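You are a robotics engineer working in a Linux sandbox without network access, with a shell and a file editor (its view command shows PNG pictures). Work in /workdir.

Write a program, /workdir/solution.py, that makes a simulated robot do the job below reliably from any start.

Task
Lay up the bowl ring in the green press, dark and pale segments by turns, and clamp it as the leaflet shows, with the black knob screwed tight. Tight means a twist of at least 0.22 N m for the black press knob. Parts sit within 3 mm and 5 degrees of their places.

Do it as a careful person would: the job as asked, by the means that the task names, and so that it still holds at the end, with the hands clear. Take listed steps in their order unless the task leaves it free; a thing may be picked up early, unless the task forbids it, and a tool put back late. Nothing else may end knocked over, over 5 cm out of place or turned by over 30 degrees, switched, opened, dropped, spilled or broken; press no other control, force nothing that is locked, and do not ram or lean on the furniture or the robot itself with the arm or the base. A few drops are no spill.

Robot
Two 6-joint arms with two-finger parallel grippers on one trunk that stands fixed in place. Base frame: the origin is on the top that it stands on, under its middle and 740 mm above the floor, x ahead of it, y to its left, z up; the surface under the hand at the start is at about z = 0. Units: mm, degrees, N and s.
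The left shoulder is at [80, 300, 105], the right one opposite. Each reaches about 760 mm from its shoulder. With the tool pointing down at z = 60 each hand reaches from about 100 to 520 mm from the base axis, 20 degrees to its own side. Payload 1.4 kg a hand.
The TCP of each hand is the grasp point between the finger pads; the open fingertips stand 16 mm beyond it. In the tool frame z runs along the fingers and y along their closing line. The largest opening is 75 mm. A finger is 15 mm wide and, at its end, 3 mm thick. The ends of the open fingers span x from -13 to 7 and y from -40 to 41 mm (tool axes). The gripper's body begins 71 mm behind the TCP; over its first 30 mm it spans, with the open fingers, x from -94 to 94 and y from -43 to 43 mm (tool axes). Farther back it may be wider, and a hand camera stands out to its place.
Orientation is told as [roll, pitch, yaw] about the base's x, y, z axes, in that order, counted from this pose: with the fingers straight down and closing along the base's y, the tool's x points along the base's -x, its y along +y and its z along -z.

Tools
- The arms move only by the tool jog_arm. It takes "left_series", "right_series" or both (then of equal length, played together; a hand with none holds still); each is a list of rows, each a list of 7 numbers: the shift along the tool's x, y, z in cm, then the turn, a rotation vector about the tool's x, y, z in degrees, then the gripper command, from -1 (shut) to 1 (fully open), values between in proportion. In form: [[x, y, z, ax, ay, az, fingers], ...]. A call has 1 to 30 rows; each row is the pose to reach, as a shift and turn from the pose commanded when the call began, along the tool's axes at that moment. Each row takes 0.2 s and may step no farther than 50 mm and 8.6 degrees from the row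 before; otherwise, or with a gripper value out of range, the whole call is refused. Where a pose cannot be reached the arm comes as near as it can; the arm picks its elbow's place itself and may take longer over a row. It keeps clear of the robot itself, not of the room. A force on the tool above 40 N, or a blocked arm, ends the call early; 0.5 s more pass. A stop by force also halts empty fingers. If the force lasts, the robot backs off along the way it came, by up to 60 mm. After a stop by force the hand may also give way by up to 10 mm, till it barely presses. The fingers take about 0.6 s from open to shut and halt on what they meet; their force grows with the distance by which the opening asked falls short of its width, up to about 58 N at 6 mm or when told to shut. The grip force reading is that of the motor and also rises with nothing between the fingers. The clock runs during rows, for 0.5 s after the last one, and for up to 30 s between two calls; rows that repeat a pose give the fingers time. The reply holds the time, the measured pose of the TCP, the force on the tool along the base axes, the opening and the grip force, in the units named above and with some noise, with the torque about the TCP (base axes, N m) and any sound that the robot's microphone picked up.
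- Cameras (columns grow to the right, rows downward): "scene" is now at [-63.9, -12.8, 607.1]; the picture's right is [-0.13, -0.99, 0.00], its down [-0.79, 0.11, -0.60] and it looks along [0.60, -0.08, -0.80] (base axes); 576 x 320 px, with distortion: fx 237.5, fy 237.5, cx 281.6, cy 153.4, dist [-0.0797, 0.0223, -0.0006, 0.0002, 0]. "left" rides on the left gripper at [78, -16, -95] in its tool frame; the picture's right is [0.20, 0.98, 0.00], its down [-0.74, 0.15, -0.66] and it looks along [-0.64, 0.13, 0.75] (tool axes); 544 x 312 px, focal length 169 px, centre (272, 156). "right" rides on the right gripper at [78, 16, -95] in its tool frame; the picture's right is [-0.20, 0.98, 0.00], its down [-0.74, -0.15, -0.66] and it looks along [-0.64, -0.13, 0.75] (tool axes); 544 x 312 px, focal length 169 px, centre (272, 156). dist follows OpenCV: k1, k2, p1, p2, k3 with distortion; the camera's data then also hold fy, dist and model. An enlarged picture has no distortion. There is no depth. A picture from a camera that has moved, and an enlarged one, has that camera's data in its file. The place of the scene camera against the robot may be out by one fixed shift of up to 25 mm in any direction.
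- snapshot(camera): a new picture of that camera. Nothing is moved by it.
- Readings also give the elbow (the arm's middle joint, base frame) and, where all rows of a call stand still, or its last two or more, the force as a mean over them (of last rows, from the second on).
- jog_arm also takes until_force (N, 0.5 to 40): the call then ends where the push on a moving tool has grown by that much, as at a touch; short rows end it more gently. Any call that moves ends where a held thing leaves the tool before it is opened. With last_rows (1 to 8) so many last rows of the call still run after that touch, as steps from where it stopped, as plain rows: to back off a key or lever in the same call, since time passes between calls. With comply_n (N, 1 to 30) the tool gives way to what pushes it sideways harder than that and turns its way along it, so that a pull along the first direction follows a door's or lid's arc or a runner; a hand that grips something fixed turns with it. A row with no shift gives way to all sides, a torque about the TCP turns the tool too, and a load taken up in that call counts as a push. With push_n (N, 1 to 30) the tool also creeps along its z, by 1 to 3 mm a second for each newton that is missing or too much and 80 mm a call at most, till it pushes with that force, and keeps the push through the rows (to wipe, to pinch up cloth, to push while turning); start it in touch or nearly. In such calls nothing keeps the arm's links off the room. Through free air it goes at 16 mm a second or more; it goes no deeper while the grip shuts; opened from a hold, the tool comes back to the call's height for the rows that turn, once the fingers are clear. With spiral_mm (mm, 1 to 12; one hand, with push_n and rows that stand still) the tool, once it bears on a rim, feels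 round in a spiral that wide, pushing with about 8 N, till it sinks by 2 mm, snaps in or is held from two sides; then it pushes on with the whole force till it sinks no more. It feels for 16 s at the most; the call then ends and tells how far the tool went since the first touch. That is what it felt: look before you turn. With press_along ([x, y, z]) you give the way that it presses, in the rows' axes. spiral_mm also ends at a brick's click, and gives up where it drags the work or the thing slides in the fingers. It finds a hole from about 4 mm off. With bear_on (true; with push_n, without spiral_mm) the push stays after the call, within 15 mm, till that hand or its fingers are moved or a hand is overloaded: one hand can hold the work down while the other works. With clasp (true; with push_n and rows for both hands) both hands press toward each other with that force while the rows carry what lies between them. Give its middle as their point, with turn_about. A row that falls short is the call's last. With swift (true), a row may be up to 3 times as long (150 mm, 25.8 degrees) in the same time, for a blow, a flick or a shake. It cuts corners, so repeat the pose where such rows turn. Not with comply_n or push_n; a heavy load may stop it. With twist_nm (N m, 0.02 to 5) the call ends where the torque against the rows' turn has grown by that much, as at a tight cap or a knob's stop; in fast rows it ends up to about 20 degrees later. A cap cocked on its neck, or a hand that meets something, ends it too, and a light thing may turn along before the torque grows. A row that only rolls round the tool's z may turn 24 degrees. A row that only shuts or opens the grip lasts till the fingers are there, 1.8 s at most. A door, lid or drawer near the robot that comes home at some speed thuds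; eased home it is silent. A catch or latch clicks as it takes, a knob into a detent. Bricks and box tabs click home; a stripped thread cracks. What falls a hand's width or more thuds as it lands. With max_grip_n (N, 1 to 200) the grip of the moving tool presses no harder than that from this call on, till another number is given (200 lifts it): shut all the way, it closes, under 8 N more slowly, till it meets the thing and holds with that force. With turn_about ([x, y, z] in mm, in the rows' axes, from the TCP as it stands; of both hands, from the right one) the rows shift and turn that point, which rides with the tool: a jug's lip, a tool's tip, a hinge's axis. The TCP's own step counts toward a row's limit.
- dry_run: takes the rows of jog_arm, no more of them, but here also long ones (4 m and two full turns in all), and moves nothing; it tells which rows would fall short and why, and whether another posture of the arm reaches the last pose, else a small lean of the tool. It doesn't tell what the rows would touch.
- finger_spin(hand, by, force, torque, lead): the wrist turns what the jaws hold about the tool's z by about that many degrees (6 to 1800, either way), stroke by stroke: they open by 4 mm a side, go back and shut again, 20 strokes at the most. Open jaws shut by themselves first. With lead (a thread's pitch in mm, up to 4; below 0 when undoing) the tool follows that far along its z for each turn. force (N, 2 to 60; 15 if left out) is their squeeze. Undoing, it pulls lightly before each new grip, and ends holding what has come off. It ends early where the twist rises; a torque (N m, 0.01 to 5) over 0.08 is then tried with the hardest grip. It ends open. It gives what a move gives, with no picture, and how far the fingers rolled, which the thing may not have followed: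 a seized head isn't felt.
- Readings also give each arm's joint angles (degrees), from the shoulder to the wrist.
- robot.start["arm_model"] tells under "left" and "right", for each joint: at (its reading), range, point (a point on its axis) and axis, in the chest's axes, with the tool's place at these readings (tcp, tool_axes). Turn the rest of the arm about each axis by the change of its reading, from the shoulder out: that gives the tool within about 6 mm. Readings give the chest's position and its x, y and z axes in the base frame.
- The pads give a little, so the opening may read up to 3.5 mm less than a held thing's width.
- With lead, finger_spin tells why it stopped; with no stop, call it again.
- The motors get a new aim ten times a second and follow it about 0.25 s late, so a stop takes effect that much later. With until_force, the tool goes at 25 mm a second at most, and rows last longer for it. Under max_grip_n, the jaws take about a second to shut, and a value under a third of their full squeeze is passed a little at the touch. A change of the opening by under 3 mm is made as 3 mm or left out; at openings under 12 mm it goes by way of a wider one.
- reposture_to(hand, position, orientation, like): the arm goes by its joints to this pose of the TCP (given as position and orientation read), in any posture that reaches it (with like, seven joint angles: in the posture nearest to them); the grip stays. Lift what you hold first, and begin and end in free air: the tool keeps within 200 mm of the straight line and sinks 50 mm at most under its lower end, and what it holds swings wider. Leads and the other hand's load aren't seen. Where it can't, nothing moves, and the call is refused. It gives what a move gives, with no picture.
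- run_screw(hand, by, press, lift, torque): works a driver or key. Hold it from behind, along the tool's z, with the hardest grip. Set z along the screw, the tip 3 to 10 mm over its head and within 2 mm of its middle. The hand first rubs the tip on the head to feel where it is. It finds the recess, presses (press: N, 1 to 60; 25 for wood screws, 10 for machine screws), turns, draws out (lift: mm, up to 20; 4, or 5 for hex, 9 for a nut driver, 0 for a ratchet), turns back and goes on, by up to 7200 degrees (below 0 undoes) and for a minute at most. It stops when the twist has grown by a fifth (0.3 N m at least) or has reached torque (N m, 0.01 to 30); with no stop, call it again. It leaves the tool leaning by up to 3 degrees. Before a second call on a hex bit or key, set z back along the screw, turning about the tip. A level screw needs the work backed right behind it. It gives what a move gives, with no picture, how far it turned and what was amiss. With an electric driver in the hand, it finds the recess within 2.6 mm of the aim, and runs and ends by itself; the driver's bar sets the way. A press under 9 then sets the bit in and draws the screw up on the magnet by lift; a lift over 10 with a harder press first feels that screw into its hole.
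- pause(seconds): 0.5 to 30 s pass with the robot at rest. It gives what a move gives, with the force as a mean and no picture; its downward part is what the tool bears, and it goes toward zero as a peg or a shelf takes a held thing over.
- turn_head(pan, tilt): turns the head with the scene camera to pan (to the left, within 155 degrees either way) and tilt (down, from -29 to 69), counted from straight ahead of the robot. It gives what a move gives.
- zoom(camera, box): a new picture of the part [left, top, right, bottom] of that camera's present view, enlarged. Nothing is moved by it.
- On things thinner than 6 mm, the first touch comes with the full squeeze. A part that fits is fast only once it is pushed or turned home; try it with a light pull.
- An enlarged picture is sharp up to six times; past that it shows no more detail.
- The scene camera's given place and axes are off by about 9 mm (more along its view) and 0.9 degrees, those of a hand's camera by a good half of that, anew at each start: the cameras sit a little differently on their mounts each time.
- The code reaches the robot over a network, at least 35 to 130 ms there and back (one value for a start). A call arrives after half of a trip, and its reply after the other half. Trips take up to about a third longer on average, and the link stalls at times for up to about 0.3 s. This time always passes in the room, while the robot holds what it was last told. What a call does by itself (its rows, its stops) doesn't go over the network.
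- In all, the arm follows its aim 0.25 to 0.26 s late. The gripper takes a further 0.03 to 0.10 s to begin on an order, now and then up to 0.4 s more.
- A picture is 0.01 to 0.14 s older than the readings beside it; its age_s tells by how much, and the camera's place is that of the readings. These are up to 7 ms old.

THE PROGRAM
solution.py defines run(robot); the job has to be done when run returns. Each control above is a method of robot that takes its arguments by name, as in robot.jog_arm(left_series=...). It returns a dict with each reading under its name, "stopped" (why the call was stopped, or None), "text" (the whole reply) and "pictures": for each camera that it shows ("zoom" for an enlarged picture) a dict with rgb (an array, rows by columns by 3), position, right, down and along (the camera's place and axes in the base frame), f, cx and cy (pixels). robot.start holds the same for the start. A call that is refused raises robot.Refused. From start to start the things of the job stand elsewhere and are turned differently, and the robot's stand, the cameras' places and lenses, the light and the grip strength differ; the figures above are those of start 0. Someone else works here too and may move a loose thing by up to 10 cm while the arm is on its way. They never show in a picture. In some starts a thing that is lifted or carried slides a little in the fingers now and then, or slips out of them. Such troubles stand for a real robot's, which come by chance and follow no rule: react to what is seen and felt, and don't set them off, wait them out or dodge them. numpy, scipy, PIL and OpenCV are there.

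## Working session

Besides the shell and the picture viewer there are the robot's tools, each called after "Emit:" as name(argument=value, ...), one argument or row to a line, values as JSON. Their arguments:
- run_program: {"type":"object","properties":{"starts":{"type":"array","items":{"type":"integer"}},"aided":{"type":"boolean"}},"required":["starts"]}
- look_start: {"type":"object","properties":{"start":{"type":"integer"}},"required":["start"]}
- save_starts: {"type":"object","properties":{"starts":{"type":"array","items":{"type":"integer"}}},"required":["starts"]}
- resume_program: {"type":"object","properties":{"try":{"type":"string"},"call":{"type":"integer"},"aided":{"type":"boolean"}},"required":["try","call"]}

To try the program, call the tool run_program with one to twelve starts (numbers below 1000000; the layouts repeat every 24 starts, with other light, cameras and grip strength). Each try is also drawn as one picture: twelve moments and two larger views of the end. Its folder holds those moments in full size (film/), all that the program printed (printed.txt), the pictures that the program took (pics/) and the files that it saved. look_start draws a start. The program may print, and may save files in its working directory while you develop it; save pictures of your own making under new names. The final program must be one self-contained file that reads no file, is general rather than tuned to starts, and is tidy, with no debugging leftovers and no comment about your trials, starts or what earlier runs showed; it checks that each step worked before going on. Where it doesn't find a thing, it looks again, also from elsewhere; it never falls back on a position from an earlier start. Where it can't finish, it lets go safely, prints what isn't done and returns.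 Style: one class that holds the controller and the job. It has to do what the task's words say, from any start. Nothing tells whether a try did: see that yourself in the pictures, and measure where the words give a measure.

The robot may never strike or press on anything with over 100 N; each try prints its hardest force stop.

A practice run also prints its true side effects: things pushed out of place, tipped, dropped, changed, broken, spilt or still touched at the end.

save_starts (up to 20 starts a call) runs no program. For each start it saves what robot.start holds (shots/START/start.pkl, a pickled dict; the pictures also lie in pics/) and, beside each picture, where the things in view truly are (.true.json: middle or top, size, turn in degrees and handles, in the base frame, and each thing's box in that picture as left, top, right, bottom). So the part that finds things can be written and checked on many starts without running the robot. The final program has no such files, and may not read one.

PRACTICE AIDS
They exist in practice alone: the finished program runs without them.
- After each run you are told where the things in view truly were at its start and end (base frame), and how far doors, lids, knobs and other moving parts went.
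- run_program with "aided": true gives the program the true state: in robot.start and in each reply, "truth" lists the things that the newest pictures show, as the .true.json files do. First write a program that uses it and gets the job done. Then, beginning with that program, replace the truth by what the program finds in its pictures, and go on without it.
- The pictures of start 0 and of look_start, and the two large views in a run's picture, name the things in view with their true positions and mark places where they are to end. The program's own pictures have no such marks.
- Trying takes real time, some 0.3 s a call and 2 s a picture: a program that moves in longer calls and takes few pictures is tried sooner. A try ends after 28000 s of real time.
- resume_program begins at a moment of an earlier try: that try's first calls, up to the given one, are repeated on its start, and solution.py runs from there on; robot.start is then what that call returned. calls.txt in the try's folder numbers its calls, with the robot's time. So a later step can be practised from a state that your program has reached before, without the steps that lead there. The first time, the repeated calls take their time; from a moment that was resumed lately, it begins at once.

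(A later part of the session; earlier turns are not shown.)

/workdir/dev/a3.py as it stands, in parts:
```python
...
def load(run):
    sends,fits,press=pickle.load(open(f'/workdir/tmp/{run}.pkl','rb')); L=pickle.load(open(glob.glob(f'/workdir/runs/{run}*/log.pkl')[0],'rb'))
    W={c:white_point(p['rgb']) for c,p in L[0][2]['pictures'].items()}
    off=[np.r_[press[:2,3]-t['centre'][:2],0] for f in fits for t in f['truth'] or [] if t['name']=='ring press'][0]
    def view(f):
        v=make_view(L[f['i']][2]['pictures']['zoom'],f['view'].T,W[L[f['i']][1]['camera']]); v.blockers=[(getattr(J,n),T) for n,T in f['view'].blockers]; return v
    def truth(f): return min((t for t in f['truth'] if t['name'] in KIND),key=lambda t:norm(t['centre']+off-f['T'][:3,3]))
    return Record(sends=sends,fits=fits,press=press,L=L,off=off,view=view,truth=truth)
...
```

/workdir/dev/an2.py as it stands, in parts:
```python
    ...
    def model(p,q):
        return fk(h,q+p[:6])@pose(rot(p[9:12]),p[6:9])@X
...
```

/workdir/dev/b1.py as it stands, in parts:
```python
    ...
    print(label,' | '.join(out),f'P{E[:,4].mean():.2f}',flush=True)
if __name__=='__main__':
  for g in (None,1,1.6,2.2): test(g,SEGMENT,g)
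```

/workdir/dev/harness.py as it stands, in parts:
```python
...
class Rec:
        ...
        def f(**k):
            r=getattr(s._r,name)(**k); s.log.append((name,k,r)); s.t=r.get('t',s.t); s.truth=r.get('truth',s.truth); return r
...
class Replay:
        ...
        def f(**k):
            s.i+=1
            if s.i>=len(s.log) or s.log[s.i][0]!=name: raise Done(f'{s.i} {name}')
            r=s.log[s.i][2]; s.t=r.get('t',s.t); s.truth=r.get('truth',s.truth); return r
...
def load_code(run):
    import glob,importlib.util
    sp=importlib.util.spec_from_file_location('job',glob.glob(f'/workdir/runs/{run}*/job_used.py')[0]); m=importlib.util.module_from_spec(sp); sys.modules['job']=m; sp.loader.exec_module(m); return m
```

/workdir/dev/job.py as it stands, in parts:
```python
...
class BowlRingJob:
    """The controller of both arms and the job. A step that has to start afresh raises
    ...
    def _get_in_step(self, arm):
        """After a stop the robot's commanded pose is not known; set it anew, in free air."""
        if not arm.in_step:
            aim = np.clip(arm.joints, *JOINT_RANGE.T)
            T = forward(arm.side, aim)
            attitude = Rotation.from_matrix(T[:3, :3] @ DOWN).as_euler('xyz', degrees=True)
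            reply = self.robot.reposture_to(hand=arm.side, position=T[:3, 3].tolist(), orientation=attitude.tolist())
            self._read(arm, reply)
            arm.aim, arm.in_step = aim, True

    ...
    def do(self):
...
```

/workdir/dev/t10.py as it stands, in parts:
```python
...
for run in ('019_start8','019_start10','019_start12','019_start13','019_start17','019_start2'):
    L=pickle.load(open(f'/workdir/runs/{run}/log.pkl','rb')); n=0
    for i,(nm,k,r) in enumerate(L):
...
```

```bash
cd /workdir/runs && awk '/^pale left \[257/{f=1} f' 019_start2/out.txt | cut -c1-150 | head -82; awk '/^dark left \[520/{f=1} f' 019_start2/out.txt | cut -c1-150 | head -12; grep review 019_start2/out.txt
```

```text
pale left [257. 394.  19.] transfer 7.3 19 321.5
  take pale 22 [  8.5   4.   -1.4   6.  -10.5   2. ]
  opening 39.4
Starting this step afresh: the fingers missed the pale segment.
pale left [247. 399.  17.] direct 5.1 39 350.1
  take pale 22 [  17.1   38.   -12.3   39.9  -47.9 -130.3]
  opening 40.5
Starting this step afresh: the fingers missed the pale segment.
pale left [238. 412.  11.] transfer 10.9 35 380.1
  take pale 48.4 [ 1.3  3.2  2.9  0.6  0.2 -2.1]
  opening 0.0
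Starting this step afresh: the fingers missed the pale segment.
pale left [236. 369.   9.] transfer 10.3 35 397.6
  take pale 48.4 [ 3.3  7.   7.9  1.1 -1.1 -2.5]
  opening 66.0
Starting this step afresh: the fingers missed the pale segment.
pale left [235. 368.   9.] transfer 10.2 39 414.3
  take pale 48.4 [ 0.3  1.8  3.8  0.4 -0.3 -2.1]
  load pale 0.92 90 [ 1.5 -0.6  0.  -0.4 -1.8  0.8]
  down [ 2.2  0.3  0.7  1.4 -0.9 -2.5] 29
pale left [302. 367.  24.] direct 2.2 7 441.7
  take pale 22 [ 1.3 -0.4  4.2  1.  -0.2 -2.3]
  load pale 0.87 70 [-0.1 -0.6  0.1  0.3 -0.4  0.5]
  press True [ 0.1  2.2 -1.8 -0.1  0.4  0.2]
    inside [16.1 13.1  7. ] [-0.3 -5.   1.1]
    after [17.  16.5  4.3] [-3.4 -5.2  2.5]
    after [17.6 17.1  5.2] [-6.3 -5.7  3.6]
    after [16.3 18.3  5.9] [-9.6 -5.8  4.7]
    after [17.7 19.   6.9] [-13.5  -6.7   6. ]
  load pale 0.9 70 [-0.  -0.1  0.1  0.1  0.1  0. ]
  press True [ 0.9 -1.6  0.6  0.1 -0.  -0.3]
    inside [16.9 11.6  7.2] [-0.7 -5.3  1. ]
    after [17.3 13.8  5.1] [-3.7 -5.5  2.3]
    after [18.  14.5  5.9] [-5.9 -5.9  3.1]
    after [16.8 15.3  6.3] [-8.7 -6.   4.1]
    after [18.2 16.1  7.2] [-11.6  -6.5   5.1]
  load pale 0.87 70 [ 0.  -0.  -0.   0.   0.  -0.2]
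  press True [-1.1 -0.8 -0.6 -0.  -0.1 -0.1]
    inside [16.6 12.3  6.4] [-0.7 -5.   1.2]
    after [17.  15.9  4.5] [-4.3 -5.1  2.9]
    after [17.7 16.4  5.5] [-7.3 -5.6  3.8]
    after [16.8 17.1  6.1] [-10.1  -5.7   4.9]
    after [18.3 17.2  7. ] [-13.4  -6.5   5.9]
Starting this step afresh: the segment does not go down into the trough.
  load pale 0.88 70 [-0.   0.   0.1  0.  -0.2  0. ]
  down [ 3.9 -6.9  1.2  0.6 -1.1 -1.7] 9
pale left [306. 379.  25.] direct 1.7 11 541.0
  take pale 22 [ 2.  -5.7  8.8  0.8 -0.8 -1.7]
  opening 40.1
Starting this step afresh: the fingers missed the pale segment.
pale left [306. 380.  25.] direct 1.7 11 557.8
  take pale 22 [ 3.1 -5.6  9.2  0.8 -0.8 -1.5]
  opening 40.1
Starting this step afresh: the fingers missed the pale segment.
pale left [306. 379.  25.] direct 1.8 11 574.7
  take pale 22 [ 2.5 -5.9  9.1  0.7 -1.1 -1.5]
  opening 40.1
Starting this step afresh: the fingers missed the pale segment.
pale left [306. 380.  25.] direct 1.6 11 591.5
  take pale 22 [ 3.5 -4.8  9.3  0.6 -1.3 -1.4]
  opening 40.1
Starting this step afresh: the fingers missed the pale segment.
pale left [306. 380.  25.] direct 1.8 11 608.2
  take pale 22 [ 2.2 -5.4  9.7  0.8 -1.  -1.4]
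  opening 40.1
Starting this step afresh: the fingers missed the pale segment.
pale left [306. 379.  25.] direct 1.7 11 625.1
  take pale 22 [ 2.4 -5.9  8.1  0.8 -0.5 -1.5]
  opening 40.1
Starting this step afresh: the fingers missed the pale segment.
pale left [306. 379.  25.] direct 1.5 7 641.9
  take pale 22 [ 2.7 -5.8  8.9  0.7 -1.1 -1.5]
  opening 40.1
Starting this step afresh: the fingers missed the pale segment.
pale left [306. 380.  25.] direct 1.7 11 658.6
  take pale 22 [ 3.6 -5.7  9.   0.8 -0.9 -1.6]
  opening 40.1
Starting this step afresh: the fingers missed the pale segment.
pale left [306. 380.  25.] direct 1.7 11 675.5
  take pale 22 [ 4.6 -3.8  9.8  0.7 -1.7 -1.4]
  opening 40.1
Starting this step afresh: the fingers missed the pale segment.
dark left [520. 455.  25.] direct 0.7 14 89.0
  take dark 22 [-1.3  0.3  0.9 -0.4  0.3  0.1]
  load dark 0.83 70 [-0.3 -0.5  0.  -1.6  0.1 -0.5]
  press True [-0.3 -0.7  0.1 -0.1  0.2 -0.2]
    inside [0.4 0.6 8.8] [ 0.6 -0.7 -0.1]
    after [ 1.6 -0.4  0.3] [-0.5 -0.3 -0.2]
dark left [ 250. -112.   14.] direct 1.2 4 114.3
  take dark 22 [ 0.2 -0.5 -0.8 -0.   0.  -0.2]
  load dark 0.89 73 [ 0.4 -0.6 -0.  -0.4  0.3 -0.3]
  press True [-0.5 -0.1 -0.  -0.1 -0.2  0.1]
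    inside [-1.8 -0.2  7.8] [0.1 0.9 0.1]
    after [ 1.5 -0.5 -0. ] [ 0.3 -0.9  0.2]
  review dark 0.9 304 [-0.2 -0.6  0.2] [ 0.3 -0.6 -0. ] True
  review dark 0.89 276 [-0.3 -0.6  0.1] [-0.1  0.2 -0.4] True
  review dark 0.89 328 [-0.3  1.   0.2] [-0.1 -0.  -0.2] True
  review dark 0.88 323 [-0.   0.8  0.2] [0.  0.6 0. ] True
  review dark 0.85 317 [-0.3  0.1  0.1] [-0.2  0.2 -0. ] True
```

View /workdir/runs/019_start2/film.png

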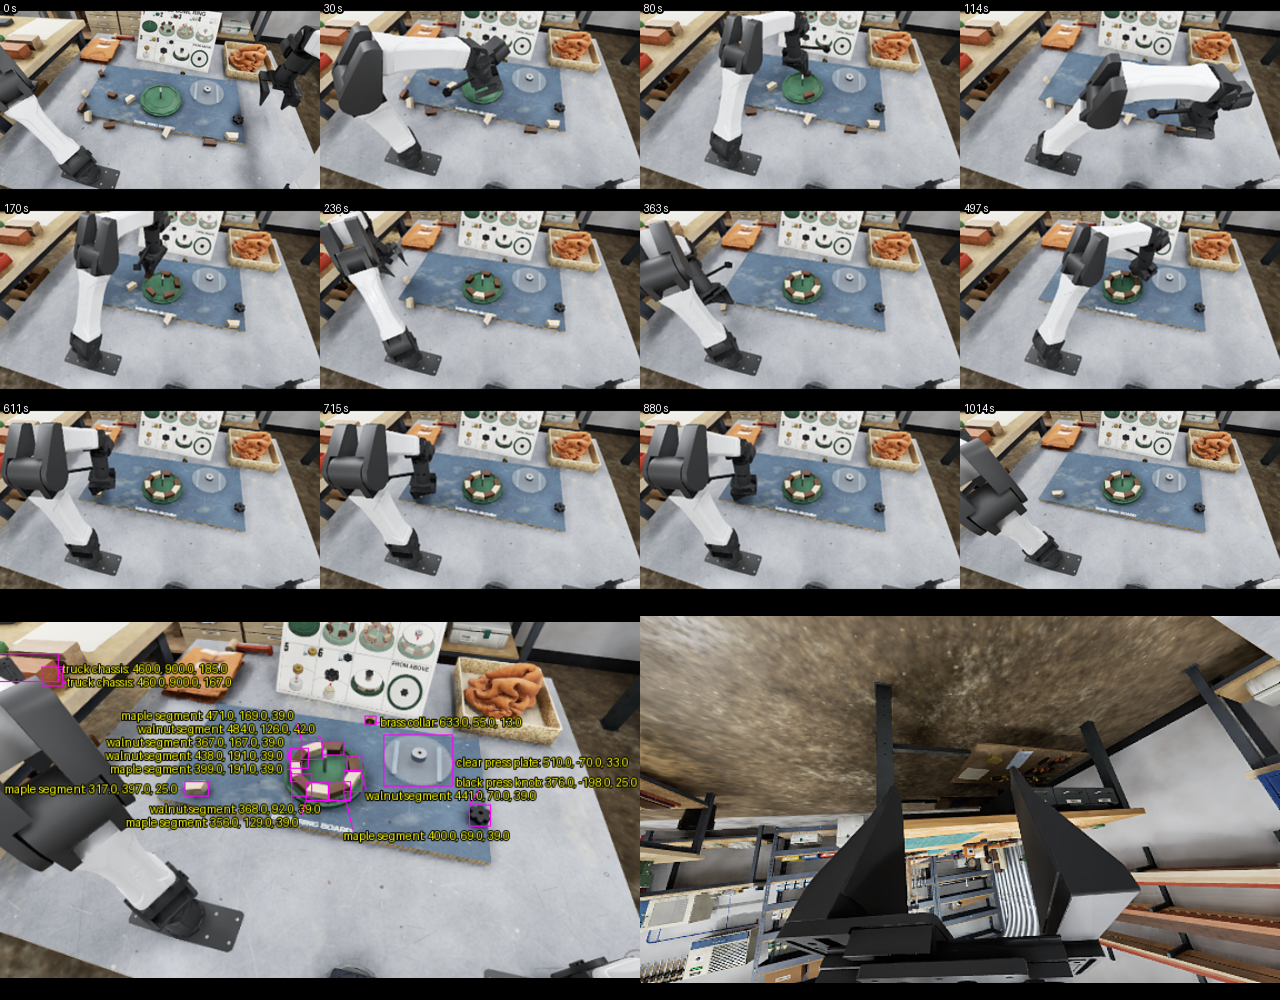

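```bash
cd /workdir/dev && export OMP_NUM_THREADS=1 && cat > t11.py <<'E'
from dv import *
import glob,re,collections
for run in sorted(glob.glob('/workdir/runs/019_*')):
    L=pickle.load(open(f'{run}/log.pkl','rb')); c=collections.defaultdict(list)
    for i,(nm,k,r) in enumerate(L[1:],1):
        if nm in('jog_arm','reposture_to'):
            head=r['text'].split('t: ')[0].strip() if not r['text'].startswith('t:') else ''
            head=' '.join(l for l in r['text'].split('\n') if not re.match(r'^(t|left_|right_|chest|head pan)',l))
            c[re.sub(r'-?[\d.]+','#',head)[:420]].append((i,round(r['t'])))
    print(run[-11:])
    for h,v in c.items(): print('   ',len(v),v[:6],h)
E
python t11.py | cut -c1-520
```

```text
/019_start0
    2 [(1, 1), (3, 4)] 
    24 [(2, 4), (126, 163), (128, 165), (130, 168), (132, 171), (134, 175)] left joints allow a turn about the tool's z of: [#, #]
    401 [(4, 7), (18, 25), (20, 28), (22, 30), (24, 34), (26, 39)] right joints allow a turn about the tool's z of: [#, #]
019_start10
    5 [(1, 1), (3, 4), (192, 258), (208, 281), (256, 356)] 
    216 [(2, 4), (18, 21), (20, 23), (22, 26), (24, 28), (26, 31)] left joints allow a turn about the tool's z of: [#, #]
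    1 [(4, 7)] right joints allow a turn about the tool's z of: [#, #]
    3 [(191, 257), (207, 280), (255, 355)] left joints allow a turn about the tool's z of: [#, #] stopped in row # (left hand): the held thing left the tool; the commanded pose is now the measured one
    1 [(297, 417)] left joints allow a turn about the tool's z of: [#, #] stops so far: #, the hardest at # N stopped in row # (left hand): the force on the tool passed its limit at # N (the readings are from after the stop); the commanded pose is now the measured one
    1 [(298, 418)] stops so far: #, the hardest at # N
    27 [(299, 421), (304, 431), (306, 433), (307, 434), (308, 435), (309, 436)] left joints allow a turn about the tool's z of: [#, #] stops so far: #, the hardest at # N
    12 [(316, 446), (323, 461), (329, 467), (330, 468), (331, 468), (333, 474)] left hand out of reach, approached as far as the arm can: row # (row #: the arm would meet the robot's body; short by # mm and # degrees) left joints allow a turn about the tool's z of: [#, #] stops so far: #, the hardest at # N
    1 [(348, 491)] left hand out of reach, approached as far as the arm can: row # (row #: the arm would meet the robot's body; short by # mm and # degrees) left joints allow a turn about the tool's z of: [#, #] stops so far: #, the hardest at # N stopped in row # (left hand): the force on the tool passed its limit at # N (the readings are from after the stop); the commanded pose is now the measured one
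019_start12
    2 [(1, 1), (3, 5)] 
    22 [(2, 4), (126, 187), (128, 190), (130, 193), (132, 196), (134, 200)] left joints allow a turn about the tool's z of: [#, #]
    381 [(4, 7), (18, 28), (20, 30), (22, 33), (24, 36), (26, 40)] right joints allow a turn about the tool's z of: [#, #]
019_start13
    5 [(1, 1), (3, 4), (173, 238), (235, 331), (254, 365)] 
    1 [(2, 4)] left joints allow a turn about the tool's z of: [#, #]
    296 [(4, 7), (18, 20), (20, 22), (22, 24), (24, 27), (26, 30)] right joints allow a turn about the tool's z of: [#, #]
    3 [(172, 237), (234, 330), (253, 365)] right joints allow a turn about the tool's z of: [#, #] stopped in row # (right hand): the held thing left the tool; the commanded pose is now the measured one
    1 [(391, 567)] right joints allow a turn about the tool's z of: [#, #] stops so far: #, the hardest at # N stopped in row # (right hand): the force on the tool passed its limit at # N (the readings are from after the stop); the commanded pose is now the measured one
    14 [(392, 570), (415, 603), (505, 743), (524, 778), (543, 812), (562, 846)] stops so far: #, the hardest at # N
    238 [(393, 571), (395, 574), (396, 575), (397, 577), (398, 578), (399, 579)] right joints allow a turn about the tool's z of: [#, #] stops so far: #, the hardest at # N
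    13 [(414, 602), (504, 743), (523, 777), (542, 811), (561, 845), (581, 882)] right joints allow a turn about the tool's z of: [#, #] stops so far: #, the hardest at # N stopped in row # (right hand): the held thing left the tool; the commanded pose is now the measured one
    8 [(633, 977), (635, 980), (637, 984), (639, 987), (641, 992), (643, 1000)] left joints allow a turn about the tool's z of: [#, #] stops so far: #, the hardest at # N
019_start17
    6 [(1, 1), (3, 4), (239, 323), (255, 346), (298, 414), (328, 458)] 
    546 [(2, 4), (18, 23), (20, 26), (22, 28), (24, 31), (26, 36)] left joints allow a turn about the tool's z of: [#, #]
    1 [(4, 7)] right joints allow a turn about the tool's z of: [#, #]
    4 [(238, 322), (254, 346), (297, 413), (327, 457)] left joints allow a turn about the tool's z of: [#, #] stopped in row # (left hand): the held thing left the tool; the commanded pose is now the measured one
/019_start2
    2 [(1, 1), (3, 4)] 
    692 [(2, 4), (18, 22), (20, 25), (22, 28), (24, 30), (26, 35)] left joints allow a turn about the tool's z of: [#, #]
    1 [(4, 7)] right joints allow a turn about the tool's z of: [#, #]
    1 [(240, 322)] left hand out of reach, approached as far as the arm can: row # (row #: the arm would meet the robot's body; short by # mm and # degrees) left joints allow a turn about the tool's z of: [#, #]
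    9 [(252, 335), (253, 336), (257, 346), (260, 348), (263, 349), (266, 351)] left hand out of reach, approached as far as the arm can: row # (row #: joint # at its end (# is at the shoulder); short by # mm and # degrees) left joints allow a turn about the tool's z of: [#, #]
    3 [(271, 357), (272, 358), (275, 360)] left hand out of reach, approached as far as the arm can: row # (row #: joint #, # at its end (# is at the shoulder); short by # mm and # degrees) left joints allow a turn about the tool's z of: [#, #]
019_start22
    2 [(1, 1), (3, 4)] 
    790 [(2, 4), (18, 22), (20, 24), (22, 26), (24, 29), (26, 31)] left joints allow a turn about the tool's z of: [#, #]
    18 [(4, 7), (878, 980), (880, 983), (882, 986), (884, 989), (886, 992)] right joints allow a turn about the tool's z of: [#, #]
/019_start8
    3 [(1, 1), (3, 4), (699, 856)] 
    592 [(2, 4), (18, 20), (20, 22), (22, 25), (24, 27), (26, 32)] left joints allow a turn about the tool's z of: [#, #]
    1 [(4, 7)] right joints allow a turn about the tool's z of: [#, #]
    1 [(698, 855)] left joints allow a turn about the tool's z of: [#, #] stopped in row # (left hand): the held thing left the tool; the commanded pose is now the measured one
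```

```bash
cd /workdir/dev && export OMP_NUM_THREADS=1 && cat > t12.py <<'E'
from dv import *
import re
def show(run,idx,side='left'):
    L=pickle.load(open(f'/workdir/runs/{run}/log.pkl','rb'))
    for i in idx:
        nm,k,r=L[i]
        if side+'_position' not in r: print(i,nm); continue
        m=re.search(r'out of reach.*',r['text'])
        print(i,nm,len(k.get(side+'_series',[])),r[side+'_position'],r[side+'_orientation'],r[side+'_joint angles'],r[side+'_ft_force'],m.group(0)[48:] if m else '')
show('019_start2',range(237,243)); show('019_start2',[251,252,253]); print(); show('019_start10',[296,297,298,299,304,306,315,316,322,323,329,330,331,333,348])
L=pickle.load(open(f'/workdir/runs/019_start2/log.pkl','rb')); print(L[240][2]['text']); print(list(L[240][2].keys()))
E
python t12.py; grep -n "dry_run" -r /workdir/dev/*.py | head
```

```text
237 jog_arm 3 [401.0, 76.1, 85.5] [2.5, -0.2, -17.3] [32.7, 43.5, 0.0, 53.5, 83.4, 92.5, 15.4] [-4.7, 4.1, -2.0] 
238 jog_arm 16 [257.6, 409.4, 87.6] [-8.3, -2.9, 17.7] [-32.5, -0.9, 0.0, 113.9, 66.2, 81.3, -15.0] [3.1, 2.3, 0.2] 
239 zoom
240 jog_arm 8 [241.1, 397.1, 80.7] [0.3, -27.8, 20.7] [-29.6, -31.8, 0.0, 139.1, 45.1, 86.2, -7.8] [0.9, 2.3, 1.0] row 4 (row 4: the arm would meet the robot's body; short by 3.0 mm and 3.0 degrees)
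241 zoom
242 jog_arm 6 [251.9, 405.2, 60.3] [-10.7, -2.7, 17.7] [-33.9, 0.0, 0.0, 119.8, 60.7, 79.0, -16.5] [-2.9, -2.3, -1.5] 
251 jog_arm 4 [249.9, 396.8, 45.6] [-16.7, 17.1, 14.6] [-32.1, 19.2, 0.0, 108.0, 74.0, 79.1, -17.0] [-3.7, -1.4, -0.6] 
252 jog_arm 4 [256.4, 398.5, 71.7] [-19.3, 24.9, 12.6] [-31.3, 25.8, 0.0, 97.1, 86.5, 79.3, -17.3] [-3.7, -2.2, 0.2] row 3 (row 3: joint 4 at its end (1 is at the shoulder); short by 5.0 mm and 0.0 degrees)
253 jog_arm 21 [254.9, 397.4, 71.3] [-19.5, 25.7, 11.5] [-30.9, 26.3, 0.0, 97.0, 87.0, 79.7, -17.7] [-1.7, -1.3, 0.1] row 1 (row 1: joint 4 at its end (1 is at the shoulder); short by 2.0 mm and 4.0 degrees)

296 jog_arm 3 [203.9, 309.9, 20.6] [5.2, 32.8, -18.1] [9.6, 18.6, 0.0, 123.4, 69.7, 99.8, -7.3] [0.2, 0.4, -0.2] 
297 jog_arm 4 [192.3, 313.6, 37.6] [4.6, 37.4, -19.0] [9.6, 18.4, 0.0, 122.9, 75.2, 100.3, -7.6] [-0.5, 0.0, 0.7] 
298 reposture_to 0 [192.4, 313.7, 37.6] [4.6, 37.3, -19.0] [9.5, 18.3, 0.0, 122.9, 75.1, 100.3, -7.6] [-0.6, 0.4, 0.5] 
299 jog_arm 16 [195.8, 539.4, 254.3] [1.5, -29.9, 58.7] [-59.6, -10.5, 0.0, 85.9, 74.7, 91.1, -0.8] [-2.0, -1.9, -3.5] 
304 jog_arm 18 [201.6, 295.1, 69.8] [5.2, 33.2, -21.5] [14.5, 12.8, 0.0, 118.3, 81.3, 99.0, -6.0] [0.1, -0.8, 1.9] 
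306 jog_arm 2 [196.3, 297.9, 43.4] [5.1, 33.6, -22.1] [14.4, 15.0, 0.0, 122.7, 75.1, 99.3, -6.5] [0.9, 0.1, 1.9] 
315 jog_arm 3 [183.8, 305.1, 64.3] [5.5, 37.2, -23.0] [14.4, 13.0, 0.0, 122.6, 80.6, 100.6, -6.9] [-0.5, 0.0, -1.6] 
316 jog_arm 17 [160.3, 307.1, 108.4] [0.2, 14.1, 42.0] [-21.0, -17.6, 0.0, 127.2, 83.7, 85.1, 20.4] [2.5, -0.5, 1.2] row 11 (row 11: the arm would meet the robot's body; short by 4.0 mm and 6.0 degrees)
322 jog_arm 2 [178.2, 288.6, 32.6] [0.8, 37.8, -45.4] [27.5, 15.5, 0.0, 128.5, 72.2, 101.6, -14.4] [1.1, 0.8, 0.4] 
323 jog_arm 6 [177.5, 297.8, 28.7] [5.6, 38.6, -48.9] [30.8, 14.2, 0.0, 132.0, 69.5, 106.6, -14.7] [-1.0, -7.7, 24.0] row 5 (row 5: the arm would meet the robot's body; short by 6.0 mm and 6.0 degrees)
329 jog_arm 5 [166.7, 291.9, 33.7] [0.7, 45.8, -84.6] [52.9, 12.8, 0.0, 139.4, 68.8, 112.7, -23.4] [5.8, 1.6, 5.6] row 2 (row 2: the arm would meet the robot's body; short by 3.0 mm and 6.0 degrees)
330 jog_arm 4 [166.7, 291.9, 33.7] [0.7, 45.8, -84.6] [52.9, 12.8, 0.0, 139.4, 68.8, 112.7, -23.4] [5.5, 1.2, 7.1] row 1 (row 1: the arm would meet the robot's body; short by 8.0 mm and 5.0 degrees)
331 jog_arm 18 [160.1, 293.6, 30.3] [-1.6, 44.0, -83.5] [51.4, 11.6, 0.0, 140.2, 68.2, 110.2, -24.0] [-7.6, -9.6, 23.6] row 2 (row 2: the arm would meet the robot's body; short by 3.0 mm and 1.0 degrees)
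333 jog_arm 25 [160.0, 293.5, 29.6] [-1.7, 43.9, -83.5] [51.4, 11.7, 0.0, 140.2, 68.0, 110.0, -24.1] [-7.5, -9.6, 27.3] row 1 (row 1: the arm would meet the robot's body; short by 7.0 mm and 6.0 degrees)
348 jog_arm 20 [172.8, 266.5, 31.7] [5.1, 45.4, -96.0] [65.3, 12.4, 0.0, 139.6, 66.9, 115.9, -23.4] [0.4, 0.7, 0.9] row 3 (row 3: the arm would meet the robot's body; short by 7.0 mm and 7.0 degrees)
t: 321.5
left_position: [241.1, 397.1, 80.7]
left_orientation: [0.3, -27.8, 20.7]
left_ft_force: [0.9, 2.3, 1.0]
left_wrist_torque: [0.01, 0.05, -0.07]
left_opening: 74.5
left_finger_force: 0.0
left_joint angles: [-29.6, -31.8, 0.0, 139.1, 45.1, 86.2, -7.8]
left_elbow: [-43.1, 241.0, 329.0]
left hand out of reach, approached as far as the arm can: row 4 (row 4: the arm would meet the robot's body; short by 3.0 mm and 3.0 degrees)
right_position: [198.2, -539.8, 257.3]
right_orientation: [-0.1, -29.5, -60.2]
right_ft_force: [-0.2, 0.4, 0.2]
right_wrist_torque: [0.01, 0.05, -0.01]
right_opening: 75.1
right_finger_force: 0.0
right_joint angles: [-59.9, -9.5, 0.0, 84.2, 75.8, 90.2, 0.2]
right_elbow: [48.2, -280.0, 365.0]
left joints allow a turn about the tool's z of: [120.0, -140.0]
chest position: [-0.0, 0.0, 105.1]
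chest axes: [[1.0, 0.0, 0.0], [0.0, 1.0, 0.0], [0.0, 0.0, 1.0]]
head pan, tilt: [13.5, 52.0]
['stopped', 'text', 't', 'left_position', 'left_orientation', 'left_ft_force', 'left_wrist_torque', 'left_opening', 'left_finger_force', 'left_joint angles', 'left_elbow', 'left hand out of reach, approached as far as the arm can', 'right_position', 'right_orientation', 'right_ft_force', 'right_wrist_torque', 'right_opening', 'right_finger_force', 'right_joint angles', 'right_elbow', "left joints allow a turn about the tool's z of", 'chest position', 'chest axes', 'head pan, tilt', 'truth', 'pictures']
```

```bash
cd /workdir/runs && grep -B4 -A3 "does not sit" 019_start22/out.txt | cut -c1-150; awk '/^plate/{f=1} f' 019_start22/out.txt | grep -v "^  press\|^  load" | cut -c1-120 | head -120
```

```text
  load dark 0.51 53 [-6.5  2.4  5.4 -1.3 -2.1 -0.9]
  press True [-0.3 -0.8  0.1 -0.1  0.5 -0.1]
    inside [-2.8 -5.6 12.1] [-1.7  0.6 -0.2]
  load dark 0.48 53 [ 0.7 -1.  -1.1 -0.9 10.5 -1.1]
Starting this step afresh: the dark segment does not sit in the fingers as it should.
  load dark 0.47 36 [ -2.5  -0.3  -7.4   0.5 -12.5  -1. ]
  down [ 6.9 -0.3 -3.7  0.  -1.3 -0.1] 22
dark left [464. 320.  25.] direct 0.4 0 220.9
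plate left [510. -90.  37.] direct 2.5 28 480.9
  take plate 34.0 [ 0.4  0.3 -1.5 -0.3  0.5 -0. ]
    aimed [0. 0.] [-2.2  1.   3.3] [-1.1  3.7  4.1]
    aimed [0. 0.] [-1.8  1.   2.4] [-2.   1.2  2. ]
    aimed [0. 0.] [-1.5  1.3  4.1] [-1.5  2.1  4.1]
    aimed [0. 0.] [-1.8  1.   1.8] [-1.7  1.1  1.1]
    leaned [-2.9  1.5 -1.2]
    aimed [0. 0.] [-4.1  1.5  0.3] [-4.2  1.4  0.3]
    aimed [0. 0.] [-1.7  0.7  3. ] [-2.1  0.6  2.7]
    aimed [0. 0.] [-1.4  0.4  2.7] [-0.9  1.7  2.5]
    aimed [0. 0.] [-1.7  0.3  3.5] [-1.6  0.6  3.4]
    leaned [-2.5  0.7 -0.8]
    aimed [1.4 0. ] [0.  0.  3.7] [-0.4 -0.7  3.5]
    aimed [1.4 0. ] [-0.3  0.3  3.3] [0.2 1.7 2.9]
    aimed [1.4 0. ] [-0.7  1.6  2. ] [-1.5  1.8  1.7]
    aimed [1.4 0. ] [-1.1  1.   2.7] [-1.3  1.6  2.7]
    leaned [-1.4  1.7 -0.8]
    aimed [0.  1.4] [-1.4  1.7  0.4] [-0.7  2.6  0.1]
    aimed [0.  1.4] [-2.9  2.5  1. ] [-2.7  2.9  1. ]
    aimed [0.  1.4] [-1.9  2.2  4.1] [-2.   1.6  3.8]
    aimed [0.  1.4] [-1.5  2.   3.2] [-1.2  2.4  3. ]
    leaned [-1.9  2.5 -0.8]
    aimed [-1.4  0. ] [-3.7  0.4  2.8] [-3.7  1.3  2.6]
    aimed [-1.4  0. ] [-2.3  1.   2.3] [-2.8  0.7  2.2]
    aimed [-1.4  0. ] [-1.9  0.6  0.4] [-1.8  0.8  0.3]
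    aimed [-1.4  0. ] [-5.4  1.8  1.1] [-5.5  2.4  0.7]
    leaned [-5.5  2.2 -0.4]
    aimed [-0.  -1.4] [-2.7 -0.3  3.1] [-2.7 -0.2  2.8]
    aimed [-0.  -1.4] [-2.3 -0.9  2.6] [-1.8  0.4  2.3]
    aimed [-0.  -1.4] [-2.6  0.1  3.3] [-3.2  0.8  3. ]
    aimed [-0.  -1.4] [-2.  -0.5  3.3] [-2.7 -0.2  2.8]
    leaned [-4.7  0.7 -0.6]
    aimed [2.1 1.2] [-2.   3.7  1.5] [-3.1  4.2  1. ]
    aimed [2.1 1.2] [-1.7  2.5  1.3] [-1.6  3.6  0.8]
    aimed [2.1 1.2] [-0.1  2.1  3.1] [0.3 2.7 3.1]
    aimed [2.1 1.2] [0.3 1.6 3.2] [0.1 1.7 2.9]
    leaned [-0.9  2.6 -0.6]
    aimed [0.  2.4] [-1.9  2.9  2.8] [-2.5  3.6  2.6]
    aimed [0.  2.4] [-2.4  4.3  2.7] [-3.6  4.9  2. ]
    aimed [0.  2.4] [-2.   3.   3.8] [-2.   3.2  3.8]
    aimed [0.  2.4] [-2.3  3.9  3.3] [-2.6  5.1  3. ]
    leaned [-2.9  5.3 -0.7]
    aimed [-2.1  1.2] [-2.8  1.7  4.5] [-2.8  2.5  3.7]
    aimed [-2.1  1.2] [-3.9  1.6  3.1] [-4.8  1.2  3. ]
    aimed [-2.1  1.2] [-4.3  3.1  2.6] [-6.3  4.2  2.1]
    aimed [-2.1  1.2] [-4.9  2.2  2.2] [-4.8  3.9  1.9]
    leaned [-4.9  4.6 -1. ]
    aimed [-2.1 -1.2] [-4.3 -0.7  2.7] [-5.  -0.5  2.6]
    aimed [-2.1 -1.2] [-4.4 -0.7  2.9] [-4.7 -0.1  2.4]
    aimed [-2.1 -1.2] [-3.7 -1.1  3.2] [-3.7 -0.3  3.1]
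    aimed [-2.1 -1.2] [-4.1 -0.3  2.8] [-4.1 -0.2  2.6]
    leaned [-4.7  0.6 -0.8]
    aimed [-0.  -2.4] [-1.8 -2.   3.3] [-1.9 -2.   3.1]
    aimed [-0.  -2.4] [-1.7 -1.2  2.5] [-2.4 -1.2  2.3]
    aimed [-0.  -2.4] [-3.1 -1.   2.8] [-3.4 -0.4  2.4]
    aimed [-0.  -2.4] [-2.4 -1.   2.6] [-2.6 -0.5  2.2]
    leaned [-2.7 -0.6 -1.1]
    aimed [ 2.1 -1.2] [-1.3 -1.   2. ] [-1.1  1.1  1.6]
    aimed [ 2.1 -1.2] [-0.8 -1.6  2.7] [-0.7 -1.   1.9]
    aimed [ 2.1 -1.2] [ 0.  -0.4  0.7] [-0.2 -0.6  0.1]
    aimed [ 2.1 -1.2] [-0.2 -0.2  2.6] [-0.9  0.7  2.7]
    leaned [-1.   0.7 -0.9]
Starting this step afresh: the clear plate did not find the stud.
  down [ 6.1 -2.1 -0.8 -0.1 -1.3 -0.5] 25
plate left [465. 321.  25.] direct 0.2 4 830.0
  take plate 34.0 [ 0.7  0.1 -0.5  0.4  0.1  0.2]
    aimed [0. 0.] [-1.1  1.1  2.2] [-1.2 -0.4  2.4]
    aimed [0. 0.] [-0.7  1.   2.7] [-0.   1.1  2.6]
    aimed [0. 0.] [0.1 0.6 2.7] [-0.  -0.4  2.3]
    leaned [ -1.5   0.3 -12.6]
    lowered [-1.2  1.2  0.6 -0.2 -0.1  0.1]
collar left [612. 256.  33.] direct 1.5 18 879.8
  take collar 26 [ 6.6 -1.  14.7  0.4 -1.5 -0.5]
  opening 44.0
Starting this step afresh: the fingers missed the brass collar.
collar left [606. 253.  25.] direct 0.8 11 897.3
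  take collar 26 [ 5.7 -0.5  8.   0.4 -0.8 -0.3]
  opening 44.0
Starting this step afresh: the fingers missed the brass collar.
collar left [613. 254.  36.] direct 2.2 21 915.3
  take collar 26 [ 5.4  3.4 10.8  0.3 -1.2 -0.3]
  opening 44.0
Starting this step afresh: the fingers missed the brass collar.
collar left [605. 252.  20.] direct 2.2 18 940.6
  take collar 26 [ 2.7  0.4  2.6 -1.1  0.1 -0.1]
    aimed [0. 0.] [-0.3 -0.2  3.9] [ 0.7 -0.1  3.6]
    leaned [-0.4 -0.5 -6.2]
    lowered [-0.8  0.6  2.7 -0.3  0.1 -0. ]
knob right [ 388. -250.   13.] transfer 8.7 11 992.4
  take knob 39.9 [ 0.3  1.   0.1  0.2  0.1 -0.2]
  down [ 0.5  0.9  0.3  0.3 -0.5  0.1] 5
knob left [309. -23.  26.] direct 0.1 0 1022.7
  take knob 39.9 [ 0.6 -0.2 -0.4  0.   0.   0.1]
    aimed [0. 0.] [-0.5 -0.7  3.7] [0.6 1.1 3.2]
    aimed [0. 0.] [-0.  -0.1  4. ] [ 0.1 -0.4  4.2]
    leaned [-0.6 -0.  -7.3]
    stroke 7 0.15 [-30.7  22.2  80.8  74.3  91.2 111.6] 38.6 1048.8
    stroke 185 0.06 [-30.   22.4  82.6  71.9  91.5 111. ] 38.4 1064.3
    stroke 363 0.06 [-30.6  22.4  82.7  71.8  91.3 109.6] 38.5 1079.9
    stroke 542 0.04 [-30.6  22.5  82.8  71.6  91.5 108.8] 38.5 1095.8
    stroke 720 0.06 [-30.6  23.   82.4  71.8  91.3 107.8] 38.4 1112.0
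    stroke 905 0.07 [-30.   22.2  83.4  71.8  91.4 115. ] 38.4 1129.0
    stroke 1144 0.07 [-30.2  22.1  83.2  72.3  92.3 113.9] 38.5 1149.4
    stroke 1382 0.07 [-30.1  22.   83.4  71.9  92.4 113.3] 38.6 1170.4
    stroke 1622 0.07 [-30.4  21.9  84.   71.5  92.1 113.8] 38.5 1191.6
    stroke 1860 0.06 [-30.2  22.2  83.5  71.7  92.3 112.3] 38.5 1212.8
    stroke 2098 0.04 [-30.4  22.3  83.5  71.7  92.4 111.3] 38.6 1233.8
    stroke 2198 0.6 [-28.5  33.8  67.   76.7  91.6  34.7] 38.6 1246.5
The ring is laid up and clamped.
```

```bash
cd /workdir/runs && head -62 019_start8/out.txt | cut -c1-130; grep -B5 "cannot go" 019_start{0,17}/out.txt | cut -c1-150
```

```text
dark left [230. 321.  13.] direct 0.1 1 39.4
  take dark 22 [-0.4  0.2 -1.  -0.2  0.1  0.1]
  load dark 0.91 68 [-1.   0.8  1.1  0.7  0.7  0.1]
  press True [ 0.3  0.  -0.9 -0.1 -0.3  0.2]
    inside [-0.3 -1.4  8.4] [-1.2  1.1  0.1]
    after [-0.9 -0.7  2.8] [-0.3  0.9 -0. ]
    after [-0.2 -0.8  2.6] [-0.3  0.8 -0. ]
    after [-1.9 -0.1  2.8] [-0.1  1.2 -0.1]
    after [ 0.6 -0.5  2.8] [0.1 0.8 0.1]
  load dark 0.88 68 [-0.2  0.2  0.4 -0.1 -0.8 -0.1]
  press True [-0.1 -0.4  0.  -0.2  0.3  0.1]
    inside [-1.1 -1.1  8.9] [-1.1  1.2  0. ]
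    after [-0.8  0.2  1.8] [ 0.1  1.  -0.1]
    after [-0.3  0.3  1.8] [ 0.1  0.9 -0.1]
    after [-2.3  0.3  1.7] [ 0.2  1.4 -0.1]
    after [-0.   0.1  1.7] [0.2 0.8 0. ]
dark left [311. -85.  27.] direct 0.4 11 79.0
  take dark 22 [-0.3 -1.1  1.2  0.1 -0.9 -0.2]
  load dark 0.87 67 [-1.2  1.3 -0.4 -1.9 -0.2  0. ]
  press True [-1.2 -1.4 -0.3  0.2  0.2 -0.2]
    inside [-1.1  1.6  8.3] [1.1 0.8 0. ]
    after [0.3 0.7 2.5] [0.1 0.2 0.1]
    after [-0.1  0.5  2.6] [-0.1  0.   0.3]
    after [-2.1  0.5  2.4] [-0.3  0.4  0.3]
    after [-0.6  0.3  2.3] [-0.3 -0.2  0.4]
  load dark 0.91 65 [-0.3  0.2  0.4 -0.1 -0.2 -0.2]
  press True [ 0.1  0.3  0.1  0.1 -0.1  0.3]
    inside [-0.8  0.8  8.4] [ 0.4  0.2 -0.1]
    after [ 0.4 -0.1  2.7] [-0.8 -0.4 -0.1]
    after [ 1.8 -0.2 -0. ] [-1.1 -1.1 -0. ]
dark left [418. 365.  24.] direct 0.5 0 120.4
  take dark 22 [-0.2 -0.9 -1.  -0.  -0.1 -0.1]
  load dark 0.88 66 [-1.7  0.7  0.4  0.5 -0.2  0.1]
  press True [ 0.2  0.6  0.7 -0.  -0.   0.1]
    inside [-1.5 -0.5  6.9] [-0.1  0.2  0. ]
    after [ 0.6 -0.7  3.4] [ 0.3 -1.1  0.1]
    after [2.8 0.1 0.7] [ 0.5 -2.2  0.1]
dark left [449. 482.  24.] direct 0.5 11 145.4
  take dark 22 [ 0.2 -0.7 -0.6 -0.2 -0.5 -0.2]
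  load dark 0.86 67 [-1.2  0.7  0.3  0.5 -0.   0.1]
  press True [-0.8 -1.1  0.3  0.  -0.   0.1]
    inside [ 0.6 -0.2  6.6] [ 0.7 -0.3  0.1]
    after [-0.3 -0.2  3.2] [ 1.1  0.2 -0. ]
    after [-0.2 -0.5  3. ] [ 1.4  0.2 -0.1]
    after [-2.3 -0.9  0.3] [ 1.5  1.2 -0.1]
    after [ 0.1 -0.6  0.5] [ 1.8  0.9 -0.1]
dark left [231. 460.  12.] transfer 10.3 25 178.9
  take dark 48.4 [-0.6  0.7 -0.8 -0.2  0.1  0.4]
  load dark 0.85 84 [-1.8  0.9  1.4 -0.4  1.6 -0.5]
  down [ 1.2  0.3  1.4  0.2 -1.  -0.2] 38
dark left [440. 369.  24.] direct 0.7 7 202.2
  take dark 22 [ 0.9 -0.7  0.8  0.6 -0.6 -0.2]
  load dark 0.79 68 [ 0.2  0.6 -1.  -0.2  0.2 -0.2]
  press True [ 0.7 -0.1 -0.2  0.1  0.1  0. ]
    inside [0.  0.3 7.9] [1.1 0.3 0. ]
    after [-0.6 -1.   3. ] [0.4 0.6 0. ]
    after [-0.6 -0.9  2.8] [0.3 0.5 0.1]
    after [-2.1  0.2  2.9] [0.5 0.9 0.1]
    after [-0.5 -0.8  3. ] [0.2 0.5 0.1]
  load dark 0.68 69 [ 0.1 -1.2  0.1 -1.  -1.5 -0.2]
  press True [-0.3 -0.2 -0.6  0.3 -0.1  0. ]
    inside [0.4 0.9 6.9] [ 0.7 -0.3 -0.1]
019_start0/out.txt-    after [ 1.7  0.1 -0.2] [ 0.2 -0.9  0. ]
019_start0/out.txt-pale right [347. 135.  27.] direct 2.1 11 332.0
019_start0/out.txt-  take pale 22 [ 1.9 -0.3  4.2  0.3 -0.2 -0.1]
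019_start0/out.txt-  load pale 0.86 61 [-2.6 -0.2 -2.9  0.5 -0.9  0.2]
019_start0/out.txt-  press True [-0.6 -0.1 -0.5  0.1 -0.2  0.2]
019_start0/out.txt:Starting this step afresh: the pale segment cannot go to its place in this grip.
--
019_start17/out.txt-    after [-0.2 -0.2 -0.2] [-0.4 -0.1  0.1]
019_start17/out.txt-pale left [ 316. -207.   25.] direct 3.8 27 255.3
019_start17/out.txt-  take pale 22 [-0.2 -0.9 -0.4  0.5 -0.4  0.1]
019_start17/out.txt-  load pale 0.86 45 [-2.1  0.3 -8.3 -0.6 -1.   0.1]
019_start17/out.txt-  press True [-0.3  0.2  0.2 -0.1  0.2 -0.1]
019_start17/out.txt:Starting this step afresh: the pale segment cannot go to its place in this grip.
```

```bash
cd /workdir/runs && sed -n 62,84p 019_start8/out.txt | cut -c1-130; for s in 0 2 8 10 12 13 17 22; do echo -n "$s: "; awk '/^(dark|pale)/{if(n!="")printf "%s ",n; n=""} /inside/{n=n"i"} /after/{n=n"a"} END{print n}' 019_start$s/out.txt; done; grep -B3 -A12 "load dark 0.51" 019_start22/out.txt | head -5; grep -h "  take" 019_start*/out.txt | tr -d '[]' | awk '{if($4*$4+$5*$5>9||$6>3||$6<-3)c++; n++} END{print c,n}'
```

```text
    inside [0.4 0.9 6.9] [ 0.7 -0.3 -0.1]
    after [1.1 0.  0.6] [ 0.   0.1 -0.1]
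  views 3 [-0.5 -0.5  0.7 -0.7  0.4  0.5 -0.1  0.9  0.5]
  review dark 0.93 325 [-0.9  0.3  1.7] [-0.   8.9 -0.4] False
  review dark 0.88 284 [ 0.  -1.3  0.2] [-0.2 -1.  -0.6] True
  review dark 0.89 300 [ 0.3 -0.   0.3] [ 0.4  0.6 -0.5] True
  review dark 0.95 295 [0.  1.2 0.1] [ 0. -0.  0.] True
  review dark 0.89 290 [-0.3  1.1  0.1] [ 0.1 -0.4 -0.6] True
dark left [416. 203.  47.] direct 0.1 4 248.9
  take dark 22 [-0.5 -0.6 -0.8 -0.  -0.4 -0.1]
  load dark 0.82 67 [-5.2 -0.4  6.2  4.9 -5.5 -0.5]
  press True [ 0.3  0.6 -0.2 -0.3  0.1  0.1]
    inside [-0.5 -0.5  7.8] [-0.9 -0.1  0.1]
    after [ 0.9  0.5 -0.2] [ 0.3 -0.4  0.2]
  views 3 [-0.7 -0.1  0.7 -0.1  0.7  0.7 -0.4 -0.7  0.5]
  review dark 0.9 280 [-0.1 -1.4  0.3] [ 0.3 -0.6 -0.6] True
  review dark 0.89 335 [ 0.2 -0.1  0.4] [ 0.2  1.  -0.2] True
  review dark 0.9 291 [0. 1. 0.] [-0.1 -0.1  0. ] True
  review dark 0.9 305 [-0.4  1.2  0.2] [ 0.1 -0.2 -0.9] True
  review dark 0.91 285 [-0.1  0.3  0.1] [-0.1  0.3 -0.4] True
pale left [374. 442.  23.] direct 0.1 0 283.0
  take pale 22 [ 0.4 -0.2 -1.   0.   0.3 -0.1]
  load pale 0.9 68 [-0.5  0.7 -0.6 -0.2 -0.3  0. ]
0: iaaaaia ia iaa ia ia ia iaaaaia ia ia iaaaaia
2: ia ia ia ia iaaaaia ia ia ia ia iaaaaiaaaaiaaaa 
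8: iaaaaiaaaa iaaaaiaa iaa iaaaa iaaaaia ia ia ia iaa iaaaaia 
10: ia ia ia ia a a
12: ia iaia iaa ia ia ia ia iaaaaia ia ia
13: ia ia iaaaa a 
17: ia ia ia ia iaaaa ia ia ia ia 
22: iaa ia ia iaaaa ia i ia iaaaaia ia ia ia ia ia iaa
  review dark 0.95 286 [0.  0.6 0.1] [ 0.1 -0.2  0.6] True
dark left [438. 175.  45.] direct 1.7 5 179.7
  take dark 22 [-0.5  0.5  0.6 -0.1  0.2  0.2]
  load dark 0.51 53 [-6.5  2.4  5.4 -1.3 -2.1 -0.9]
  press True [-0.3 -0.8  0.1 -0.1  0.5 -0.1]
91 251
```

```bash
cd /workdir/dev && export OMP_NUM_THREADS=1 && cat r1.py | head -30; cat > rep.py <<'E'
"""replay a run with its own code; collects aims and joints -> /workdir/tmp/aims_<run>.pkl"""
import sys; sys.path.insert(0,'/workdir/dev')
from harness import *
import io,contextlib
def replay(run,hook=None,quiet=True):
    m=load_code(run); R=Replay(run); j=m.BowlRingJob(R); D=[]
    send=j._send
    def _send(arm,aims):
        q0,a0=arm.joints.copy(),arm.aim.copy()
        try: send(arm,aims)
        finally: D.append(dict(i=R.i,t=R.t,side=arm.side,q0=q0,a0=a0,aims=np.array(aims),q=arm.joints.copy(),load=arm.load and arm.load.kind,caller=[f.name for f in traceback.extract_stack()[-6:-1]],F=R.log[R.i][2][arm.side+'_ft_force']))
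    j._send=_send
    if hook: hook(m,j,R)
    try:
        with contextlib.redirect_stdout(io.StringIO() if quiet else sys.stdout): j.do()
    except Done as e: print('done',e)
    return m,j,R,D
if __name__=='__main__':
    for run in sys.argv[1:]:
        m,j,R,D=replay(run); pickle.dump(D,open(f'/workdir/tmp/aims_{run}.pkl','wb')); print(run,len(D),R.i,len(R.log),[a.model.round(1) for a in j.arms if a.sightings])
E
(python rep.py 019_start22 019_start0 019_start12 019_start10 & python rep.py 019_start8 019_start17 019_start13 019_start2; wait)
```

```text
# replay a run with its own code; keep sends and fits
from harness import *
import io,contextlib,glob,os
run=sys.argv[1]; J=load_code(run); R=Replay(run); sends=[]; fits=[]
c=glob.glob(f'/workdir/runs/{run}*/cfg.json')
j=J.BowlRingJob(R); os_=j._send
def send(arm,aims,**o):
    q0,a0=arm.joints.copy(),arm.aim.copy()
    try: return os_(arm,aims,**o)
    finally: sends.append(dict(side=arm.side,q0=q0,a0=a0,aims=np.array(aims),q=arm.joints.copy(),by=[sys._getframe(i).f_code.co_name for i in (1,2,3)],load=arm.load and arm.load.kind,t=R.t,i=R.i,o=o))
j._send=send
def keep(by,view,solid,guess,f):
    fits.append(dict(by=by,view=J.Record(T=view.T,f=view.f,centre=view.centre,size=view.size,blockers=[(n,b[1]) for b in view.blockers for n in ('FINGER','BOARD','PRESS','SEGMENT','COLLAR','KNOB','PLATE') if getattr(J,n) is b[0]]),solid=solid,T=f.T,guess=guess,support=f.support,i=R.i,truth=R.truth))
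of=J.fit_pose
def fp(view,solid,guess,*a,**k):
    f=of(view,solid,guess,*a,**k); by=sys._getframe(1).f_code.co_name
    if by in('_sight_load','_confirm','_review','_fit_press','_seated'): keep(by,view,[n for n in ('PRESS','PRESS_BASE','BOARD','SEGMENT','COLLAR','KNOB','PLATE') if getattr(J,n) is solid][0],guess,f)
    return f
J.fit_pose=fp
ot=j._take
def take(plan):
    fits.append(dict(by='take',T=plan.part.T,i=R.i,truth=R.truth,kind=plan.part.kind)); return ot(plan)
j._take=take
try:
    with contextlib.redirect_stdout(io.StringIO()): j.do()
except (Done,Exception) as e: print('end',repr(e))
pickle.dump((sends,fits,j.press),open(f'/workdir/tmp/{run}.pkl','wb')); print(len(sends),len(fits))
019_start22 799 1026 1027 [array([ -0.6,   0.5,   0.2,   2.2,  -1.4,   0.1,   3.1,  -1.4,   1.2,  -0.6,  -0. ,   0.1,   3.4, -16.5,  -0.1,  -0.3]), array([-0.7, -0.1,  0.9,  2.7,  0.3, -2.3, -1. ,  3.6,  1.8,  0.3,  0.1, -0.3,  6.5, -9.8,  0. ,  0.1])]
019_start0 416 524 525 [array([-0.2,  0.6,  0. , -1.9, -0.2, -1.6, -2.1,  1.4,  1.3, -0. ,  0.2, -0.1, -9.3, 14.4, -0.2, -0. ]), array([ 0.5, -0.5,  0.4, -0.5,  2.8, -0.1, -1. , -4.5,  2.2, -0.4,  0. ,  0.3, -2.8, 14.2,  0.3, -0.1])]
019_start12 394 506 507 [array([-0.5, -0.1,  0.5, -1. , -2.3, -0.2,  0.1, -3.6, -2.2,  0.2,  0.4,  0.2, -1.5, 14.7, -0.3, -0.1]), array([ 0.6, -0.4,  0.8,  3.3,  1.3, -2.8, -1.3, -0.5,  2.3,  0.2,  0.7, -0.1, 21.8, 18.7,  0.3,  0.2])]
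done 349 reposture_to
019_start10 261 349 349 [array([ 0.9, -0.1,  0.7,  1.4,  3.3,  1.9,  1. , -1.4, -3.7, -0.3,  0. ,  0.2, 10.3, 11.1,  0.1, -0.1])]
019_start8 591 733 734 [array([  0.9,  -0.2,   0.1,  -1.5,   0.8,  -4.3,  -1.8,   0.9,   5.9,   0. ,  -0.3,  -0.2, -26.9,  11. ,   0.2,  -0.1])]
019_start17 549 692 693 [array([  1. ,  -0.3,  -0.1,  -2.8,   0.7,  -2.6,   5.9,  -5.7,   1.7,   0.1,  -0.2,   0.2, -11.4,  -0.4,   0.3,  -0. ])]
019_start13 535 757 758 [array([ 0.4,  0.3,  0.5,  1.5,  0.4, -2.8,  0.6,  3.8, -3. ,  0.1,  0.3, -0.3, -7.1, -3.3, -0.3, -0. ]), array([ -0.5,   0.1,  -0.1,   0.3,  -1. ,  -0.4,   1.4,   2.2,   1.3,  -0.5,   0.1,  -0.1, -10.4,  -6.4,   0. ,  -0.1])]
019_start2 701 847 848 [array([  0.3,  -0.3,  -0.2,  -3.3,   1.6,   1.2,  -0.5,  -2.8,  -4.9,  -0.1,   0.4,   0.2, -25.2, -17.5,   0.3,  -0.1])]
```

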